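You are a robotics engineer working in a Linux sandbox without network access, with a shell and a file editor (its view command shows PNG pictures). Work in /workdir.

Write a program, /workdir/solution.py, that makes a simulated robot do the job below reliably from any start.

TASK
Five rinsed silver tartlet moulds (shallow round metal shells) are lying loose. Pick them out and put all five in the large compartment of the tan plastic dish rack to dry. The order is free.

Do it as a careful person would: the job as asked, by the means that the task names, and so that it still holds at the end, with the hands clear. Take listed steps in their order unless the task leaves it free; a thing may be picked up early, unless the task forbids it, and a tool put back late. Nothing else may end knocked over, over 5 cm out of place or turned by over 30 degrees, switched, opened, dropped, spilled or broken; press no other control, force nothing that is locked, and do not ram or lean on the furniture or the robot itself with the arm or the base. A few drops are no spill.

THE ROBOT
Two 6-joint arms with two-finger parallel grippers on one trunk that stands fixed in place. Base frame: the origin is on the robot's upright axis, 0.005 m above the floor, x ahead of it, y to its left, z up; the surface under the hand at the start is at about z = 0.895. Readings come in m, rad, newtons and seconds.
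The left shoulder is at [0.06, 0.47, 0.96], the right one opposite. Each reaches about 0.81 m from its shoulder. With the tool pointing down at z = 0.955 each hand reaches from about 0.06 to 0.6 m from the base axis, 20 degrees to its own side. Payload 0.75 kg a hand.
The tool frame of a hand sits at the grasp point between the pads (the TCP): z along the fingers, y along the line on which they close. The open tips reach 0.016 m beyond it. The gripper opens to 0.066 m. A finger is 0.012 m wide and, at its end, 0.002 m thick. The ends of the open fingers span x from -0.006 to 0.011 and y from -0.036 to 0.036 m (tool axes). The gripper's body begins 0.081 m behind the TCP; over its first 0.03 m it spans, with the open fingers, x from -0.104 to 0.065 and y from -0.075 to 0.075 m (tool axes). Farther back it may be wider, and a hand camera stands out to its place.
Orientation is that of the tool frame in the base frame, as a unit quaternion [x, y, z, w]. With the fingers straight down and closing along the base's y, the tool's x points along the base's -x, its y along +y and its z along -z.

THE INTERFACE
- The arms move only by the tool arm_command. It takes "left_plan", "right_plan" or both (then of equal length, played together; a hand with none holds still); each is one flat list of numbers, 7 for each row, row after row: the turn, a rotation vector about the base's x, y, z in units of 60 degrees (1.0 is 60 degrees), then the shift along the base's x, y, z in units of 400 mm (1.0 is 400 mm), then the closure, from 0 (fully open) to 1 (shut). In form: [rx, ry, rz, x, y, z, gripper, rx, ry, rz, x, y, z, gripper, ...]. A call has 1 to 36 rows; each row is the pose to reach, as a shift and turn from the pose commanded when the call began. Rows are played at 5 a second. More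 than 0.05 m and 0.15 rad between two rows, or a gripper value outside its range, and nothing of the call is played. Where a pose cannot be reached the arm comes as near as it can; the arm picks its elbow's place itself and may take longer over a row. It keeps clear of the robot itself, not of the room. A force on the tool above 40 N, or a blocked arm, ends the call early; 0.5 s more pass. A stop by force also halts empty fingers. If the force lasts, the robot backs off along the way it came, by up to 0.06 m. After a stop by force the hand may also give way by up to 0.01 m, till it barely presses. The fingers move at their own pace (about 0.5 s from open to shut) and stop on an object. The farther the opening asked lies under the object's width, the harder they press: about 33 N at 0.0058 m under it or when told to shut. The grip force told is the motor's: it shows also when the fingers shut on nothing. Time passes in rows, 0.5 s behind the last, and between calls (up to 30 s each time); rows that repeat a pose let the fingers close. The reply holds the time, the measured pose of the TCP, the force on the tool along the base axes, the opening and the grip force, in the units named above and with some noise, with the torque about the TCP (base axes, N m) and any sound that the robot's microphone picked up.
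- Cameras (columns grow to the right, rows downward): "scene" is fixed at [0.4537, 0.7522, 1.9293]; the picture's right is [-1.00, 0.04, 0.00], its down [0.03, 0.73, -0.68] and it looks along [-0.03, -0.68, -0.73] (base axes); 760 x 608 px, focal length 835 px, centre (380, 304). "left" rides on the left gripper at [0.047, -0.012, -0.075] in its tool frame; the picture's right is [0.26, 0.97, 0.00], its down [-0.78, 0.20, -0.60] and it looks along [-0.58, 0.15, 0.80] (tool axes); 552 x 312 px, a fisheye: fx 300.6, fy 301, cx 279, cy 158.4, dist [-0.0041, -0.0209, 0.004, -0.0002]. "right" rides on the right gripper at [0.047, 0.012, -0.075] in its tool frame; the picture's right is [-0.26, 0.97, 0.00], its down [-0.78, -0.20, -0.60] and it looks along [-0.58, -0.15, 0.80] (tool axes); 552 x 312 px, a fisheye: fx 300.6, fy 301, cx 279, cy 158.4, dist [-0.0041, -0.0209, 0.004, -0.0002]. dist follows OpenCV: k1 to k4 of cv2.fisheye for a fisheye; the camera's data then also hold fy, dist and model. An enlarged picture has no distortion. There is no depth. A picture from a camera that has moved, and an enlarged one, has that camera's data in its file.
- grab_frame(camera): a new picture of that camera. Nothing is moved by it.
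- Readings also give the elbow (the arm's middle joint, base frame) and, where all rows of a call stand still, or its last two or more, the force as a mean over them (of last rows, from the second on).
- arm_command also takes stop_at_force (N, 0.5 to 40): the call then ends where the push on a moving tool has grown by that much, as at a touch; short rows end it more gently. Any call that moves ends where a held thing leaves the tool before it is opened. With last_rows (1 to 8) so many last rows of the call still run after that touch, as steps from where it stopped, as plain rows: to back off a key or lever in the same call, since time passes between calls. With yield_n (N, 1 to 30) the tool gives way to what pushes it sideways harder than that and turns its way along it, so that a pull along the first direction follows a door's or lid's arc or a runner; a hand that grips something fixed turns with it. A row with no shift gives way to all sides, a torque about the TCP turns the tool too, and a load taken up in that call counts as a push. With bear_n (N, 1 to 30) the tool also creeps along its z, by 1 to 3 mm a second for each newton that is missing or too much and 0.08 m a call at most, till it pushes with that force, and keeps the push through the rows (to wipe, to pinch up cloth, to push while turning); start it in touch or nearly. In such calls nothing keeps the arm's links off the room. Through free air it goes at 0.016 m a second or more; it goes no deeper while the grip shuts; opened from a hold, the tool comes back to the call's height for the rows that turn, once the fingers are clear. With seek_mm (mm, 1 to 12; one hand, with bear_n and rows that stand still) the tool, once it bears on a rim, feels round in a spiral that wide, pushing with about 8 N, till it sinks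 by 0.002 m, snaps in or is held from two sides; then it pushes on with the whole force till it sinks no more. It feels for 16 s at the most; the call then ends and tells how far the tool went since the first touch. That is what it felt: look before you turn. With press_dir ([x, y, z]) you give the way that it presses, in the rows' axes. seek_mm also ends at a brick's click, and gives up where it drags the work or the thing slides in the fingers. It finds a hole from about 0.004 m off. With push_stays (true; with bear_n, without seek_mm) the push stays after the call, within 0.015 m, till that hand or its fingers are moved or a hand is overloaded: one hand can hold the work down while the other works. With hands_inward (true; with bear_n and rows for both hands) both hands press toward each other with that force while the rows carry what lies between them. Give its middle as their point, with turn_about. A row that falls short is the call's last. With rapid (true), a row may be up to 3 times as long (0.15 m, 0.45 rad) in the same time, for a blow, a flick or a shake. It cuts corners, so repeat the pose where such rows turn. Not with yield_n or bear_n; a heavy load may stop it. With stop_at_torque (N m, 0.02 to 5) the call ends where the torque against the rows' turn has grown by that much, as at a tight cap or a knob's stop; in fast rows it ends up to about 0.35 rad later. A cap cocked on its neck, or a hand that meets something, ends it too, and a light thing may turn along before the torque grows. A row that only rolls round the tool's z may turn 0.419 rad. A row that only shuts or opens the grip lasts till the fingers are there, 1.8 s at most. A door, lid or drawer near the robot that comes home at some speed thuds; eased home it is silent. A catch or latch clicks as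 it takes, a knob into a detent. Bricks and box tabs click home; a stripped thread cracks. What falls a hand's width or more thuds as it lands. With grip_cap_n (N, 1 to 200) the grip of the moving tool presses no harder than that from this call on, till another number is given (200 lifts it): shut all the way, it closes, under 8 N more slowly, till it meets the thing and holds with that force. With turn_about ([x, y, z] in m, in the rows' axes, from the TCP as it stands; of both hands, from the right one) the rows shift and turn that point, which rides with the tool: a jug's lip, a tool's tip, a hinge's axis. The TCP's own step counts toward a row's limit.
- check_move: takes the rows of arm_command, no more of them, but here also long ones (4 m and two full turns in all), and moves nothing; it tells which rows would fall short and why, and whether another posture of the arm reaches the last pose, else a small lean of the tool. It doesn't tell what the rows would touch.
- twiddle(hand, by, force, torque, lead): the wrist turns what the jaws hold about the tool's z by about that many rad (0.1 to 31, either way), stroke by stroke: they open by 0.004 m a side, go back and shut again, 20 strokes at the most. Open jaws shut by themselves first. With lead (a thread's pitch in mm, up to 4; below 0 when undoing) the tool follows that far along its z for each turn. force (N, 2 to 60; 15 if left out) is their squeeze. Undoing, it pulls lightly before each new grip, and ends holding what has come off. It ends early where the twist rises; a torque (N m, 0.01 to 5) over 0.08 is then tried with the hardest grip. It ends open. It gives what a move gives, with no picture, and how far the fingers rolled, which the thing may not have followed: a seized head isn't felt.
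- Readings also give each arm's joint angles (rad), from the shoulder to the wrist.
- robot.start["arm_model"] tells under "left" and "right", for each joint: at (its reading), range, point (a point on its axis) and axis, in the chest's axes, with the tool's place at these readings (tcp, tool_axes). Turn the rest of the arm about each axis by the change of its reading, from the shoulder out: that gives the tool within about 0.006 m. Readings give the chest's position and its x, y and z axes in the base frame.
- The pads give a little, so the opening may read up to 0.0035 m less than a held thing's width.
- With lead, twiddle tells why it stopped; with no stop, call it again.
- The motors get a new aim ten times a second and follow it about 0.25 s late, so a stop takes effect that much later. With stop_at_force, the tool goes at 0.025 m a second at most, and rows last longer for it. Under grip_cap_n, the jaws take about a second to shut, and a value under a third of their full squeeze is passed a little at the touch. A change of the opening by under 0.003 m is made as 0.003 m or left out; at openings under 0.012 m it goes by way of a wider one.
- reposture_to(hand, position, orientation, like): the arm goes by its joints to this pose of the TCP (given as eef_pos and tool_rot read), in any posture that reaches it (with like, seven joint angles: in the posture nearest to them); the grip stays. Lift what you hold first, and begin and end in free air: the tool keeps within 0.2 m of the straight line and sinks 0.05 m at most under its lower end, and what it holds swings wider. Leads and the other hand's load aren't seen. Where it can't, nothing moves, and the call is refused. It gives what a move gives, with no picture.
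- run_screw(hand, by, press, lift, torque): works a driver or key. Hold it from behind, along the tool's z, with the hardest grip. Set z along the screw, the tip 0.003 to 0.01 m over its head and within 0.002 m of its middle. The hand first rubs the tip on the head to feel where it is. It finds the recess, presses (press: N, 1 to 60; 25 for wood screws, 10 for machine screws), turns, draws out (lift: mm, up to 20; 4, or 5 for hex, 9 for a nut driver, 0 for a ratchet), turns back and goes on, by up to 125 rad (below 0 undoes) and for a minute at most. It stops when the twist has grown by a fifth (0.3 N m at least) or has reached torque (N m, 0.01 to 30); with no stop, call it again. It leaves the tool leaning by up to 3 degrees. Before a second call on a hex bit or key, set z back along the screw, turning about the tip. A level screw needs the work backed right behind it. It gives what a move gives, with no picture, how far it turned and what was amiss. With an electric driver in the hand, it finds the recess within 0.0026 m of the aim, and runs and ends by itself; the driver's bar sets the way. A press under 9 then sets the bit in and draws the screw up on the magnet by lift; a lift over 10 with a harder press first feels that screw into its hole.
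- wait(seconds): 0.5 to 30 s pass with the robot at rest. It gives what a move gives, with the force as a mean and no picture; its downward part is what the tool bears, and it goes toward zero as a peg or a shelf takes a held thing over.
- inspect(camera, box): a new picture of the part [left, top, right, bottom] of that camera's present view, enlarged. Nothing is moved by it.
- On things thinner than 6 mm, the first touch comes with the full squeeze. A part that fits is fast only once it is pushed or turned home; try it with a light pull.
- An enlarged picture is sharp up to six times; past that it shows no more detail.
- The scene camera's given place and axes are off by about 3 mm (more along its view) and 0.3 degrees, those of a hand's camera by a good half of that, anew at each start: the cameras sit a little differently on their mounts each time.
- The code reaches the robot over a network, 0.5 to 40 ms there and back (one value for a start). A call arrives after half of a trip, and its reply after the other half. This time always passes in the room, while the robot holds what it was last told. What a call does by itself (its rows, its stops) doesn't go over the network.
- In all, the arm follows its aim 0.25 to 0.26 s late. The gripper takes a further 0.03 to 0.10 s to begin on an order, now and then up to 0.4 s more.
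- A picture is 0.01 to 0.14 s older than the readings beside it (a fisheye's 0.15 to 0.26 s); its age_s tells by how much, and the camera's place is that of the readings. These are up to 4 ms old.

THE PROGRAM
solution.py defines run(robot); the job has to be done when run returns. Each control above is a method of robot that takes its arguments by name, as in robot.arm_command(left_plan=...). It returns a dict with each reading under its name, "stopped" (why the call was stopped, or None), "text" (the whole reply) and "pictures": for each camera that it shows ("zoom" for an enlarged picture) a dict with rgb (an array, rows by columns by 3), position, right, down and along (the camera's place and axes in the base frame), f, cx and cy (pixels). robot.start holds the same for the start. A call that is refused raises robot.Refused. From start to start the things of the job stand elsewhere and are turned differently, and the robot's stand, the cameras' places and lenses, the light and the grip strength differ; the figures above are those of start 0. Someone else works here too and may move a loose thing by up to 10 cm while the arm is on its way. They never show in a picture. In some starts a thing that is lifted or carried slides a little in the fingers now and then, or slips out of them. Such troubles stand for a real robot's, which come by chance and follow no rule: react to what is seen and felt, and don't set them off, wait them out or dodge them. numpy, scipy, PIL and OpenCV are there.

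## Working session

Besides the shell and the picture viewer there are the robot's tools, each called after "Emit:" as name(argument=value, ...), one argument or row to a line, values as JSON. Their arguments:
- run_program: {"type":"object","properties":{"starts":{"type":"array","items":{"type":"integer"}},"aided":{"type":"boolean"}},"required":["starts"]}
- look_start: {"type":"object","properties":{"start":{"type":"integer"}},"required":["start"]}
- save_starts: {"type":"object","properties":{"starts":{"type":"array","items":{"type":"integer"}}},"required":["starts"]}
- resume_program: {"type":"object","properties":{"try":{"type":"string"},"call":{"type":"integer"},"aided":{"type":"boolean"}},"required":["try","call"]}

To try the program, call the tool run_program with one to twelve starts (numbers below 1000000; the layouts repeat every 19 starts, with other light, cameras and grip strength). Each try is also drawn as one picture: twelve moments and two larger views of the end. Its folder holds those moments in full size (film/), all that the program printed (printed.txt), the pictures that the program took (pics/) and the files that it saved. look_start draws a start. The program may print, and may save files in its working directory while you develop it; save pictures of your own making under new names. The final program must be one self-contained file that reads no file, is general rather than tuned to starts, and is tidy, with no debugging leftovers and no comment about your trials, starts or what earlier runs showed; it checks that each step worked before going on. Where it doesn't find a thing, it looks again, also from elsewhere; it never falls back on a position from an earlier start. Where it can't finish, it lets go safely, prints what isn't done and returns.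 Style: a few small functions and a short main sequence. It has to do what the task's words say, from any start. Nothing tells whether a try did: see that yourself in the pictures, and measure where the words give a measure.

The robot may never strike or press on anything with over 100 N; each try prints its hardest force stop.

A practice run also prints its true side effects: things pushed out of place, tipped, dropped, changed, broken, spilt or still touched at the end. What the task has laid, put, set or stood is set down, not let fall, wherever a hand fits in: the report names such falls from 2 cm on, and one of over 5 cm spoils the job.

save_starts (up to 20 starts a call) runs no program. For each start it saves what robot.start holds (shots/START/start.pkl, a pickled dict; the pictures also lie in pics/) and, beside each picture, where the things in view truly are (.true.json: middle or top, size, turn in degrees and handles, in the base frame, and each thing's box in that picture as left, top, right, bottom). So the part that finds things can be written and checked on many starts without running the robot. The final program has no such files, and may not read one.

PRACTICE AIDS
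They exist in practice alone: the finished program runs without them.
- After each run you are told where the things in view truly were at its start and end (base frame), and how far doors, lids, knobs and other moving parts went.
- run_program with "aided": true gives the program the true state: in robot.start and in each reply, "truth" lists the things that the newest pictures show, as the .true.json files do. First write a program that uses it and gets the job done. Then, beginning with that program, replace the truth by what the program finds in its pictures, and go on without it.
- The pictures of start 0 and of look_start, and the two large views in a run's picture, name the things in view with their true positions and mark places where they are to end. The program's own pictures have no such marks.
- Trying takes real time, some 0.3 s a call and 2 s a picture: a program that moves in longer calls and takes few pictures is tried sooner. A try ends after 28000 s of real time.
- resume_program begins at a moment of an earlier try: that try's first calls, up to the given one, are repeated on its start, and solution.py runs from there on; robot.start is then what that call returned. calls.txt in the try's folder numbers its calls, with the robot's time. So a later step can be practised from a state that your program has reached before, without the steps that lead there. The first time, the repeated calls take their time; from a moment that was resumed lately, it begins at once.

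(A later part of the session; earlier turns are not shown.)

```bash
cd /workdir && time python t20.py 1 $(seq 0 18)
```

```text
  0 [ 566 -137  967]  | r(-118,-92) l25 g20 s559 |>r(17,38) l31 g29 s523 |>r(-118,38) l31 g3 s467 |>r(17,-92) l31 g16 s543 |>r(-49,-28) l31 g0 s477 room 94
  1 [516 -92 984]  |>r(-118,-92) l19 g24 s555 |>r(17,38) l31 g29 s517 |>r(17,-92) l31 g20 s551 | l(-118,38) l31 g4 s534 |>r(-43,-31) l25 g2 s488 room 93
  2 [ 561 -115  967]  |>r(-118,-92) l25 g19 s553 |>r(17,38) l31 g29 s527 |>r(17,-92) l37 g21 s554 | l(-118,38) l37 g1 s543 |>r(-43,-37) l25 g9 s501 room 89
  3 [ 545 -138  973]  | r(-118,-92) l31 g23 s554 |>r(17,38) l31 g29 s505 |>r(17,-92) l31 g25 s535 |>r(-118,38) l31 g7 s444 |>r(-52,-28) l31 g8 s442 room 94
  4 [480 -79 989]  |>r(-118,-92) l19 g28 s551 |>r(17,38) l31 g29 s503 | l(-118,38) l31 g4 s505 |>r(17,-92) l31 g17 s529 |>r(-58,-28) l31 g5 s472 room 92
  5 [ 520 -118  978]  |>r(-118,-92) l25 g19 s551 |>r(17,38) l31 g29 s503 |>r(-118,38) l31 g9 s443 |>r(17,-92) l31 g17 s534 |>r(-49,-28) l31 g6 s457 room 92
  6 [ 591 -106  992]  |>r(17,-92) l37 g22 s545 |>r(-118,38) l25 g19 s533 |>r(17,38) l37 g25 s548 |>r(-109,-92) l19 g2 s569 |>r(-52,-28) l31 g10 s519 room 92
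  7 [ 547 -569  993]  | r(-118,-92) l31 g30 s444 | r(17,38) l31 g30 s412 | r(17,-92) l31 g28 s452 | r(-118,38) l31 g20 s531 | r(-46,-28) l31 g11 s490 room 93
  8 [ 512 -131  980]  | r(-118,-92) l31 g30 s550 |>r(17,38) l31 g29 s489 |>r(17,-92) l31 g25 s534 |>r(-118,38) l25 g29 s547 |>r(-52,-31) l31 g5 s442 room 90
  9 [545 -50 986]  |>r(17,-92) l31 g16 s535 |>r(-118,38) l25 g21 s525 |>r(17,38) l37 g24 s543 |>r(-109,-92) l19 g2 s565 |>r(-46,-28) l31 g4 s518 room 92
 10 [ 612 -167  976]  | r(-118,-92) l31 g8 s558 |>r(17,38) l31 g29 s544 |>r(-118,38) l25 g10 s506 |>r(17,-92) l31 g18 s561 |>r(-55,-34) l31 g3 s467 room 89
 11 [ 487 -372  994]  | r(-118,-92) l31 g30 s411 | r(17,38) l31 g30 s370 | r(17,-92) l31 g26 s396 | r(-118,38) l31 g19 s467 | r(-52,-31) l31 g7 s471 room 92
 12 [ 565 -133  975]  | r(-118,-92) l25 g28 s563 |>r(17,38) l31 g29 s524 |>r(17,-92) l31 g21 s552 |>r(-118,38) l25 g4 s494 |>r(-55,-26) l31 g3 s460 room 91
 13 [ 572 -181  987]  | r(-118,-92) l25 g33 s551 |>r(17,38) l31 g29 s510 |>r(-118,38) l25 g13 s479 |>r(17,-92) l31 g29 s542 |>r(-55,-31) l31 g3 s446 room 91
 14 [506 -90 961]  |>r(-118,-92) l25 g15 s554 |>r(17,38) l31 g29 s505 |>r(17,-92) l31 g20 s534 | l(-118,38) l31 g5 s533 |>r(-46,-20) l31 g5 s466 room 94
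 15 [ 609 -181  986]  | r(-118,-92) l25 g24 s567 |>r(17,38) l31 g29 s539 |>r(17,-92) l31 g16 s554 |>r(-118,38) l25 g7 s502 |>r(-49,-34) l31 g6 s480 room 89
 16 [ 534 -191  971]  | r(-118,-92) l31 g28 s507 |>r(17,38) l31 g29 s466 |>r(17,-92) l31 g22 s491 |>r(-118,38) l31 g19 s552 |>r(-55,-26) l31 g4 s395 room 91
 17 [ 531 -194  972]  | r(-118,-92) l31 g25 s529 |>r(17,38) l31 g29 s468 |>r(-118,38) l31 g18 s532 |>r(17,-92) l31 g29 s511 |>r(-58,-28) l31 g5 s418 room 94
 18 [545 -93 987]  |>r(-118,-92) l25 g25 s562 |>r(17,38) l31 g29 s533 | l(-118,38) l31 g4 s550 |>r(17,-92) l31 g21 s550 |>r(-52,-34) l31 g3 s471 room 94
real	0m33.997s
user	1m4.496s
sys	0m0.086s
```

Emit:
run_program(
  starts=[162,163,164,165,166,167,168,169,170,171],
)

```text
start 162: the program ran to its end; ended at 396 s after 192 calls; force stops 0; side effects: none; picture: runs/026_start162/film.png
truly, at the start (base frame, m): tartlet mould middle [0.352, 0.177, 0.923], turned -87.0 degrees; dish rack top [0.506, -0.03, 0.915], turned -84.0 degrees; tartlet mould middle [0.385, 0.262, 0.923], turned -84.0 degrees; tartlet mould middle [0.446, 0.173, 0.923], turned -83.0 degrees; tartlet mould middle [0.49, 0.27, 0.923], turned -84.0 degrees; tartlet mould middle [0.616, 0.219, 0.923], turned -70.0 degrees; microwave door middle [0.584, -0.407, 1.051], turned to 0.0 degrees (shut 0.0, open 100.0); microwave power dial middle [0.58, -0.634, 1.106], turned to 180.0 degrees (shut 0.0, open 180.0); microwave timer dial middle [0.58, -0.634, 1.007], turned to 0.0 degrees (shut 0.0, open 300.0); chopping board middle [0.711, -0.446, 1.19], turned -82.0 degrees; cheese board middle [0.711, -0.446, 1.205], turned -87.0 degrees; scouring pad middle [0.651, 0.081, 0.972], turned -84.0 degrees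; tap spout middle [0.661, 0.492, 1.0], turned to 0.0 degrees (shut -20.0, open 75.0)
truly, at the end (base frame, m): tartlet mould middle [0.563, 0.016, 0.963], turned -45.0 degrees; dish rack top [0.505, -0.025, 0.915], turned -85.0 degrees; tartlet mould middle [0.437, -0.129, 0.963], turned -135.0 degrees; tartlet mould middle [0.571, -0.107, 0.963], turned 165.0 degrees; tartlet mould middle [0.423, 0.001, 0.963], turned -149.0 degrees; tartlet mould middle [0.498, -0.054, 0.963], turned -154.0 degrees
truly, parts that move: microwave door turns from 0 (shut) to 100 (open) degrees: 0 at the start, 0 to 0 on the way, 0 at the end; microwave power dial turns from 0 (shut) to 180 (open) degrees: 180 at the start, 180 to 180 on the way, 180 at the end; microwave timer dial turns from 0 (shut) to 300 (open) degrees: 0 at the start, 0 to 0 on the way, 0 at the end; tap spout turns from -20 (shut) to 75 (open) degrees: 0 at the start, 0 to 0 on the way, 0 at the end; dishwasher power button slides from 0 (shut) to 3 (open) mm: -0 at the start, -0 to -0 on the way, -0 at the end; dishwasher start button slides from 0 (shut) to 3 (open) mm: -0 at the start, -0 to -0 on the way, -0 at the end; quick wash button slides from 0 (shut) to 3 (open) mm: -0 at the start, -0 to -0 on the way, -0 at the end; tap lever turns from 0 (shut) to 28 (open) degrees: -0 at the start, -0 to -0 on the way, -0 at the end

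start 163: the program ran to its end; ended at 327 s after 157 calls; force stops 0; side effects: none; picture: runs/026_start163/film.png
truly, at the start (base frame, m): tartlet mould middle [0.366, -0.093, 0.922], turned -99.0 degrees; dish rack top [0.453, -0.367, 0.914], turned -87.0 degrees; tartlet mould middle [0.418, -0.017, 0.922], turned -97.0 degrees; tartlet mould middle [0.457, -0.117, 0.922], turned -96.0 degrees; tartlet mould middle [0.589, -0.017, 0.922], turned 169.0 degrees; tartlet mould middle [0.561, -0.127, 0.922], turned -97.0 degrees; dish rack middle [0.493, -0.364, 0.949], turned -87.0 degrees; scouring pad middle [0.603, -0.263, 0.972], turned -87.0 degrees; washing-up liquid cap middle [0.648, 0.585, 1.09], turned -107.0 degrees; steel beaker middle [0.612, -0.378, 0.967], turned -87.0 degrees; washing-up liquid bottle middle [0.648, 0.585, 0.993], turned -107.0 degrees
truly, at the end (base frame, m): tartlet mould middle [0.383, -0.463, 0.962], turned 145.0 degrees; dish rack top [0.453, -0.367, 0.914], turned -87.0 degrees; tartlet mould middle [0.506, -0.324, 0.962], turned -146.0 degrees; tartlet mould middle [0.517, -0.455, 0.962], turned -111.0 degrees; tartlet mould middle [0.435, -0.382, 0.962], turned 117.0 degrees; tartlet mould middle [0.376, -0.314, 0.962], turned 72.0 degrees; eco button middle [0.27, -0.295, 0.729], slid to -0.0 (shut 0.0, open 0.003); dishwasher power button middle [0.285, -0.165, 0.729], slid to -0.0 (shut 0.0, open 0.003); hot wash button middle [0.266, -0.329, 0.729], slid to -0.0 (shut 0.0, open 0.003); quick wash button middle [0.262, -0.364, 0.729], slid to -0.0 (shut 0.0, open 0.003); dish rack middle [0.493, -0.364, 0.949], turned -87.0 degrees; dishwasher start button middle [0.255, -0.424,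 0.729], slid to -0.0 (shut 0.0, open 0.003)
truly, parts that move: dishwasher power button slides from 0 (shut) to 3 (open) mm: -0 at the start, -0 to -0 on the way, -0 at the end; microwave door turns from 0 (shut) to 100 (open) degrees: 0 at the start, 0 to 0 on the way, 0 at the end; tap spout turns from -20 (shut) to 75 (open) degrees: 0 at the start, 0 to 0 on the way, 0 at the end; tap lever turns from 0 (shut) to 28 (open) degrees: -0 at the start, -0 to -0 on the way, -0 at the end; microwave turntable turns from 0 (shut) to 90 (open) degrees: 0 at the start, 0 to 0 on the way, 0 at the end; eco button slides from 0 (shut) to 3 (open) mm: -0 at the start, -0 to -0 on the way, -0 at the end; hot wash button slides from 0 (shut) to 3 (open) mm: -0 at the start, -0 to -0 on the way, -0 at the end; quick wash button slides from 0 (shut) to 3 (open) mm: -0 at the start, -0 to -0 on the way, -0 at the end

start 164: the program ran to its end; ended at 468 s after 230 calls; force stops 0; side effects: none; picture: runs/026_start164/film.png
truly, at the start (base frame, m): tartlet mould middle [0.371, 0.081, 0.909], turned -88.0 degrees; dish rack top [0.523, -0.127, 0.901], turned -85.0 degrees; tartlet mould middle [0.406, 0.166, 0.909], turned -85.0 degrees; tartlet mould middle [0.465, 0.076, 0.909], turned -84.0 degrees; tartlet mould middle [0.527, 0.198, 0.909], turned 8.0 degrees; tartlet mould middle [0.569, 0.088, 0.909], turned -85.0 degrees; microwave door middle [0.596, -0.506, 1.038], turned to 0.0 degrees (shut 0.0, open 100.0); microwave power dial middle [0.589, -0.732, 1.092], turned to 180.0 degrees (shut 0.0, open 180.0); microwave timer dial middle [0.589, -0.732, 0.994], turned to 0.0 degrees (shut 0.0, open 300.0); chopping board middle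 [0.722, -0.546, 1.177], turned -83.0 degrees; cheese board middle [0.722, -0.546, 1.191], turned -88.0 degrees
truly, at the end (base frame, m): tartlet mould middle [0.45, -0.233, 0.949], turned 166.0 degrees; dish rack top [0.523, -0.127, 0.901], turned -85.0 degrees; tartlet mould middle [0.575, -0.083, 0.949], turned -140.0 degrees; tartlet mould middle [0.441, -0.094, 0.949], turned -79.0 degrees; tartlet mould middle [0.588, -0.21, 0.949], turned -143.0 degrees; tartlet mould middle [0.512, -0.153, 0.949], turned -155.0 degrees; dishwasher start button middle [0.33, -0.265, 0.716], slid to -0.0 (shut 0.0, open 0.003)
truly, parts that move: microwave door turns from 0 (shut) to 100 (open) degrees: 0 at the start, 0 to 0 on the way, 0 at the end; microwave power dial turns from 0 (shut) to 180 (open) degrees: 180 at the start, 180 to 180 on the way, 180 at the end; microwave timer dial turns from 0 (shut) to 300 (open) degrees: 0 at the start, 0 to 0 on the way, 0 at the end; dishwasher start button slides from 0 (shut) to 3 (open) mm: -0 at the start, -0 to -0 on the way, -0 at the end; dishwasher power button slides from 0 (shut) to 3 (open) mm: -0 at the start, -0 to -0 on the way, -0 at the end; microwave turntable turns from 0 (shut) to 90 (open) degrees: 0 at the start, 0 to 0 on the way, 0 at the end; tap spout turns from -20 (shut) to 75 (open) degrees: 0 at the start, 0 to 0 on the way, 0 at the end; tap lever turns from 0 (shut) to 28 (open) degrees: -0 at the start, -0 to -0 on the way, -0 at the end

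start 165: the program ran to its end; ended at 502 s after 248 calls; force stops 0; side effects: none; picture: runs/026_start165/film.png
truly, at the start (base frame, m): tartlet mould middle [0.38, 0.042, 0.923], turned -90.0 degrees; dish rack top [0.522, -0.173, 0.915], turned -87.0 degrees; tartlet mould middle [0.419, 0.125, 0.923], turned -88.0 degrees; tartlet mould middle [0.474, 0.033, 0.923], turned -87.0 degrees; tartlet mould middle [0.524, 0.127, 0.923], turned -87.0 degrees; tartlet mould middle [0.694, 0.097, 0.923], turned 120.0 degrees; microwave door middle [0.578, -0.555, 1.051], turned to 0.0 degrees (shut 0.0, open 100.0); microwave power dial middle [0.56, -0.781, 1.106], turned to 180.0 degrees (shut 0.0, open 180.0); chopping board middle [0.702, -0.601, 1.19], turned -85.0 degrees; cheese board middle [0.702, -0.601, 1.205], turned -90.0 degrees; microwave timer dial middle [0.56, -0.781, 1.007], turned to 0.0 degrees (shut 0.0, open 300.0)
truly, at the end (base frame, m): tartlet mould middle [0.457, -0.272, 0.963], turned 159.0 degrees; dish rack top [0.522, -0.173, 0.915], turned -87.0 degrees; tartlet mould middle [0.58, -0.13, 0.963], turned -149.0 degrees; tartlet mould middle [0.584, -0.267, 0.963], turned 142.0 degrees; tartlet mould middle [0.444, -0.14, 0.963], turned -116.0 degrees; tartlet mould middle [0.519, -0.198, 0.963], turned 26.0 degrees; hot wash button middle [0.319, -0.207, 0.73], slid to -0.0 (shut 0.0, open 0.003); quick wash button middle [0.321, -0.242, 0.73], slid to -0.0 (shut 0.0, open 0.003); dishwasher start button middle [0.323, -0.302, 0.73], slid to -0.0 (shut 0.0, open 0.003)
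truly, parts that move: microwave door turns from 0 (shut) to 100 (open) degrees: 0 at the start, 0 to 0 on the way, 0 at the end; microwave power dial turns from 0 (shut) to 180 (open) degrees: 180 at the start, 180 to 180 on the way, 180 at the end; microwave timer dial turns from 0 (shut) to 300 (open) degrees: 0 at the start, 0 to 0 on the way, 0 at the end; dishwasher power button slides from 0 (shut) to 3 (open) mm: -0 at the start, -0 to -0 on the way, -0 at the end; microwave turntable turns from 0 (shut) to 90 (open) degrees: 0 at the start, 0 to 0 on the way, 0 at the end; tap spout turns from -20 (shut) to 75 (open) degrees: 0 at the start, 0 to 0 on the way, 0 at the end; tap lever turns from 0 (shut) to 28 (open) degrees: -0 at the start, -0 to -0 on the way, -0 at the end; hot wash button slides from 0 (shut) to 3 (open) mm: -0 at the start, -0 to -0 on the way, -0 at the end
the left hand shut on nothing

start 166: the program ran to its end; ended at 479 s after 232 calls; force stops 0; side effects: none; picture: runs/026_start166/film.png
truly, at the start (base frame, m): tartlet mould middle [0.356, 0.133, 0.911], turned -98.0 degrees; dish rack top [0.47, -0.098, 0.903], turned -95.0 degrees; tartlet mould middle [0.405, 0.211, 0.911], turned -95.0 degrees; tartlet mould middle [0.448, 0.112, 0.911], turned -94.0 degrees; tartlet mould middle [0.509, 0.2, 0.911], turned -95.0 degrees; tartlet mould middle [0.637, 0.171, 0.911], turned -33.0 degrees; microwave door middle [0.477, -0.484, 1.039], turned to 0.0 degrees (shut 0.0, open 100.0); microwave power dial middle [0.431, -0.705, 1.094], turned to 180.0 degrees (shut 0.0, open 180.0); chopping board middle [0.595, -0.545, 1.178], turned -93.0 degrees; cheese board middle [0.595, -0.545, 1.193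], turned -98.0 degrees; microwave timer dial middle [0.431, -0.705, 0.995], turned to 0.0 degrees (shut 0.0, open 300.0); microwave turntable middle [0.626, -0.504, 0.944], turned to 0.0 degrees (shut 0.0, open 90.0); dish rack middle [0.51, -0.101, 0.938], turned -95.0 degrees; scouring pad middle [0.632, -0.016, 0.96], turned -95.0 degrees
truly, at the end (base frame, m): tartlet mould middle [0.53, -0.056, 0.951], turned -128.0 degrees; dish rack top [0.47, -0.098, 0.903], turned -95.0 degrees; tartlet mould middle [0.383, -0.178, 0.951], turned 58.0 degrees; tartlet mould middle [0.394, -0.048, 0.951], turned -127.0 degrees; tartlet mould middle [0.515, -0.19, 0.951], turned 114.0 degrees; tartlet mould middle [0.459, -0.114, 0.951], turned -152.0 degrees; dish rack middle [0.51, -0.101, 0.938], turned -95.0 degrees; microwave door middle [0.477, -0.484, 1.039], turned to 0.0 degrees (shut 0.0, open 100.0)
truly, parts that move: microwave door turns from 0 (shut) to 100 (open) degrees: 0 at the start, 0 to 0 on the way, 0 at the end; microwave power dial turns from 0 (shut) to 180 (open) degrees: 180 at the start, 180 to 180 on the way, 180 at the end; microwave timer dial turns from 0 (shut) to 300 (open) degrees: 0 at the start, 0 to 0 on the way, 0 at the end; microwave turntable turns from 0 (shut) to 90 (open) degrees: 0 at the start, 0 to 0 on the way, 0 at the end; tap spout turns from -20 (shut) to 75 (open) degrees: 0 at the start, 0 to 0 on the way, 0 at the end; tap lever turns from 0 (shut) to 28 (open) degrees: -0 at the start, -0 to -0 on the way, -0 at the end

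start 167: the program ran to its end; ended at 477 s after 232 calls; force stops 0; side effects: none; picture: runs/026_start167/film.png
truly, at the start (base frame, m): tartlet mould middle [0.334, 0.138, 0.912], turned -90.0 degrees; dish rack top [0.476, -0.077, 0.905], turned -87.0 degrees; tartlet mould middle [0.372, 0.221, 0.912], turned -88.0 degrees; tartlet mould middle [0.427, 0.129, 0.912], turned -87.0 degrees; tartlet mould middle [0.477, 0.223, 0.912], turned -87.0 degrees; tartlet mould middle [0.609, 0.209, 0.912], turned -139.0 degrees; microwave door middle [0.531, -0.459, 1.041], turned to 0.0 degrees (shut 0.0, open 100.0); microwave power dial middle [0.513, -0.685, 1.096], turned to 180.0 degrees (shut 0.0, open 180.0); microwave timer dial middle [0.513, -0.685, 0.997], turned to 0.0 degrees (shut 0.0, open 300.0); chopping board middle [0.655, -0.505, 1.18], turned -85.0 degrees; cheese board middle [0.655, -0.505, 1.194], turned -90.0 degrees; microwave turntable middle [0.681, -0.461, 0.946], turned to 0.0 degrees (shut 0.0, open 90.0)
truly, at the end (base frame, m): tartlet mould middle [0.527, -0.035, 0.952], turned -113.0 degrees; dish rack top [0.476, -0.077, 0.905], turned -87.0 degrees; tartlet mould middle [0.402, -0.18, 0.952], turned 78.0 degrees; tartlet mould middle [0.395, -0.047, 0.952], turned -128.0 degrees; tartlet mould middle [0.536, -0.166, 0.952], turned 121.0 degrees; tartlet mould middle [0.463, -0.11, 0.952], turned 113.0 degrees; dish rack middle [0.516, -0.075, 0.94], turned -87.0 degrees
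truly, parts that move: microwave door turns from 0 (shut) to 100 (open) degrees: 0 at the start, 0 to 0 on the way, 0 at the end; microwave power dial turns from 0 (shut) to 180 (open) degrees: 180 at the start, 180 to 180 on the way, 180 at the end; microwave timer dial turns from 0 (shut) to 300 (open) degrees: 0 at the start, 0 to 0 on the way, 0 at the end; microwave turntable turns from 0 (shut) to 90 (open) degrees: 0 at the start, 0 to 0 on the way, 0 at the end; tap spout turns from -20 (shut) to 75 (open) degrees: 0 at the start, 0 to 0 on the way, 0 at the end; tap lever turns from 0 (shut) to 28 (open) degrees: -0 at the start, -0 to -0 on the way, -0 at the end

start 168: the program ran to its end; ended at 489 s after 237 calls; force stops 0; side effects: none; picture: runs/026_start168/film.png
truly, at the start (base frame, m): tartlet mould middle [0.38, 0.042, 0.915], turned -89.0 degrees; dish rack top [0.499, -0.211, 0.907], turned -79.0 degrees; tartlet mould middle [0.416, 0.127, 0.915], turned -86.0 degrees; tartlet mould middle [0.473, 0.036, 0.915], turned -85.0 degrees; tartlet mould middle [0.521, 0.131, 0.915], turned -86.0 degrees; tartlet mould middle [0.667, 0.064, 0.915], turned -20.0 degrees; dish rack middle [0.539, -0.203, 0.942], turned -79.0 degrees; scouring pad middle [0.634, -0.088, 0.965], turned -79.0 degrees; steel beaker middle [0.658, -0.201, 0.96], turned -79.0 degrees
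truly, at the end (base frame, m): tartlet mould middle [0.439, -0.316, 0.955], turned 162.0 degrees; dish rack top [0.499, -0.211, 0.907], turned -79.0 degrees; tartlet mould middle [0.551, -0.162, 0.955], turned -128.0 degrees; tartlet mould middle [0.574, -0.291, 0.955], turned 163.0 degrees; tartlet mould middle [0.419, -0.192, 0.955], turned -52.0 degrees; tartlet mould middle [0.497, -0.243, 0.955], turned -104.0 degrees; quick wash button middle [0.327, -0.243, 0.722], slid to -0.0 (shut 0.0, open 0.003); dishwasher start button middle [0.331, -0.303, 0.722], slid to -0.0 (shut 0.0, open 0.003); dish rack middle [0.539, -0.203, 0.942], turned -79.0 degrees
truly, parts that move: dishwasher power button slides from 0 (shut) to 3 (open) mm: -0 at the start, -0 to -0 on the way, -0 at the end; eco button slides from 0 (shut) to 3 (open) mm: -0 at the start, -0 to -0 on the way, -0 at the end; microwave door turns from 0 (shut) to 100 (open) degrees: 0 at the start, 0 to 0 on the way, 0 at the end; tap spout turns from -20 (shut) to 75 (open) degrees: 0 at the start, 0 to 0 on the way, 0 at the end; tap lever turns from 0 (shut) to 28 (open) degrees: -0 at the start, -0 to -0 on the way, -0 at the end; microwave turntable turns from 0 (shut) to 90 (open) degrees: 0 at the start, 0 to 0 on the way, 0 at the end; quick wash button slides from 0 (shut) to 3 (open) mm: -0 at the start, -0 to -0 on the way, -0 at the end; dishwasher start button slides from 0 (shut) to 3 (open) mm: -0 at the start, -0 to -0 on the way, -0 at the end

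start 169: the program ran to its end; ended at 511 s after 242 calls; force stops 0; side effects: none; picture: runs/026_start169/film.png
truly, at the start (base frame, m): tartlet mould middle [0.387, 0.036, 0.914], turned -98.0 degrees; dish rack top [0.501, -0.196, 0.906], turned -95.0 degrees; tartlet mould middle [0.437, 0.113, 0.914], turned -95.0 degrees; tartlet mould middle [0.479, 0.015, 0.914], turned -94.0 degrees; tartlet mould middle [0.581, 0.127, 0.914], turned -173.0 degrees; tartlet mould middle [0.583, 0.008, 0.914], turned -95.0 degrees; dish rack middle [0.54, -0.199, 0.941], turned -95.0 degrees; scouring pad middle [0.663, -0.114, 0.963], turned -95.0 degrees
truly, at the end (base frame, m): tartlet mould middle [0.417, -0.288, 0.953], turned 143.0 degrees; dish rack top [0.501, -0.196, 0.906], turned -95.0 degrees; tartlet mould middle [0.561, -0.166, 0.953], turned -162.0 degrees; tartlet mould middle [0.428, -0.148, 0.953], turned -37.0 degrees; tartlet mould middle [0.55, -0.296, 0.953], turned 36.0 degrees; tartlet mould middle [0.485, -0.224, 0.953], turned 179.0 degrees; quick wash button middle [0.292, -0.238, 0.721], slid to -0.0 (shut 0.0, open 0.003); dishwasher start button middle [0.286, -0.298, 0.721], slid to -0.0 (shut 0.0, open 0.003); dish rack middle [0.54, -0.199, 0.941], turned -95.0 degrees
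truly, parts that move: dishwasher power button slides from 0 (shut) to 3 (open) mm: -0 at the start, -0 to -0 on the way, -0 at the end; microwave door turns from 0 (shut) to 100 (open) degrees: 0 at the start, 0 to 0 on the way, 0 at the end; tap spout turns from -20 (shut) to 75 (open) degrees: 0 at the start, 0 to 0 on the way, 0 at the end; tap lever turns from 0 (shut) to 28 (open) degrees: -0 at the start, -0 to -0 on the way, -0 at the end; microwave turntable turns from 0 (shut) to 90 (open) degrees: 0 at the start, 0 to 0 on the way, 0 at the end; quick wash button slides from 0 (shut) to 3 (open) mm: -0 at the start, -0 to -0 on the way, -0 at the end; dishwasher start button slides from 0 (shut) to 3 (open) mm: -0 at the start, -0 to -0 on the way, -0 at the end

start 170: the program ran to its end; ended at 491 s after 242 calls; force stops 0; side effects: none; picture: runs/026_start170/film.png
truly, at the start (base frame, m): tartlet mould middle [0.341, 0.154, 0.919], turned -89.0 degrees; dish rack top [0.505, -0.102, 0.911], turned -76.0 degrees; tartlet mould middle [0.377, 0.239, 0.919], turned -86.0 degrees; tartlet mould middle [0.434, 0.148, 0.919], turned -85.0 degrees; tartlet mould middle [0.482, 0.244, 0.919], turned -86.0 degrees; tartlet mould middle [0.538, 0.158, 0.919], turned -86.0 degrees; microwave door middle [0.555, -0.437, 1.048], turned to 0.0 degrees (shut 0.0, open 100.0); microwave power dial middle [0.544, -0.663, 1.102], turned to 180.0 degrees (shut 0.0, open 180.0); microwave timer dial middle [0.544, -0.663, 1.004], turned to 0.0 degrees (shut 0.0, open 300.0); chopping board middle [0.68, -0.479, 1.187], turned -84.0 degrees; cheese board middle [0.68, -0.479, 1.201], turned -89.0 degrees; tap spout middle [0.66,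 0.46, 0.997], turned to 0.0 degrees (shut -20.0, open 75.0)
truly, at the end (base frame, m): tartlet mould middle [0.552, -0.032, 0.959], turned -129.0 degrees; dish rack top [0.505, -0.102, 0.911], turned -76.0 degrees; tartlet mould middle [0.45, -0.204, 0.959], turned 93.0 degrees; tartlet mould middle [0.416, -0.075, 0.959], turned -110.0 degrees; tartlet mould middle [0.583, -0.17, 0.959], turned 138.0 degrees; tartlet mould middle [0.506, -0.112, 0.959], turned 177.0 degrees
truly, parts that move: microwave door turns from 0 (shut) to 100 (open) degrees: 0 at the start, 0 to 0 on the way, 0 at the end; microwave power dial turns from 0 (shut) to 180 (open) degrees: 180 at the start, 180 to 180 on the way, 180 at the end; microwave timer dial turns from 0 (shut) to 300 (open) degrees: 0 at the start, 0 to 0 on the way, 0 at the end; tap spout turns from -20 (shut) to 75 (open) degrees: 0 at the start, 0 to 0 on the way, 0 at the end; dishwasher power button slides from 0 (shut) to 3 (open) mm: -0 at the start, -0 to -0 on the way, -0 at the end; dishwasher start button slides from 0 (shut) to 3 (open) mm: -0 at the start, -0 to -0 on the way, -0 at the end; quick wash button slides from 0 (shut) to 3 (open) mm: -0 at the start, -0 to -0 on the way, -0 at the end; tap lever turns from 0 (shut) to 28 (open) degrees: -0 at the start, -0 to -0 on the way, -0 at the end

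start 171: the program ran to its end; ended at 435 s after 213 calls; force stops 0; side effects: none; picture: runs/026_start171/film.png
truly, at the start (base frame, m): tartlet mould middle [0.388, 0.088, 0.915], turned -92.0 degrees; dish rack top [0.523, -0.132, 0.907], turned -89.0 degrees; tartlet mould middle [0.43, 0.17, 0.915], turned -89.0 degrees; tartlet mould middle [0.482, 0.075, 0.915], turned -89.0 degrees; tartlet mould middle [0.535, 0.168, 0.915], turned -89.0 degrees; tartlet mould middle [0.673, 0.139, 0.915], turned 89.0 degrees; dish rack middle [0.563, -0.132, 0.942], turned -89.0 degrees; eco button middle [0.318, -0.124, 0.722], slid to -0.0 (shut 0.0, open 0.003)
truly, at the end (base frame, m): tartlet mould middle [0.439, -0.218, 0.954], turned 156.0 degrees; dish rack top [0.519, -0.13, 0.907], turned -89.0 degrees; tartlet mould middle [0.577, -0.088, 0.954], turned -166.0 degrees; tartlet mould middle [0.441, -0.089, 0.954], turned -123.0 degrees; tartlet mould middle [0.575, -0.221, 0.954], turned 128.0 degrees; tartlet mould middle [0.513, -0.153, 0.954], turned -22.0 degrees; dishwasher start button middle [0.32, -0.254, 0.722], slid to -0.0 (shut 0.0, open 0.003)
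truly, parts that move: eco button slides from 0 (shut) to 3 (open) mm: -0 at the start, -0 to -0 on the way, -0 at the end; dishwasher power button slides from 0 (shut) to 3 (open) mm: -0 at the start, -0 to -0 on the way, -0 at the end; microwave door turns from 0 (shut) to 100 (open) degrees: 0 at the start, 0 to 0 on the way, 0 at the end; tap spout turns from -20 (shut) to 75 (open) degrees: 0 at the start, 0 to 0 on the way, 0 at the end; tap lever turns from 0 (shut) to 28 (open) degrees: -0 at the start, -0 to -0 on the way, -0 at the end; dishwasher start button slides from 0 (shut) to 3 (open) mm: -0 at the start, -0 to -0 on the way, -0 at the end
```

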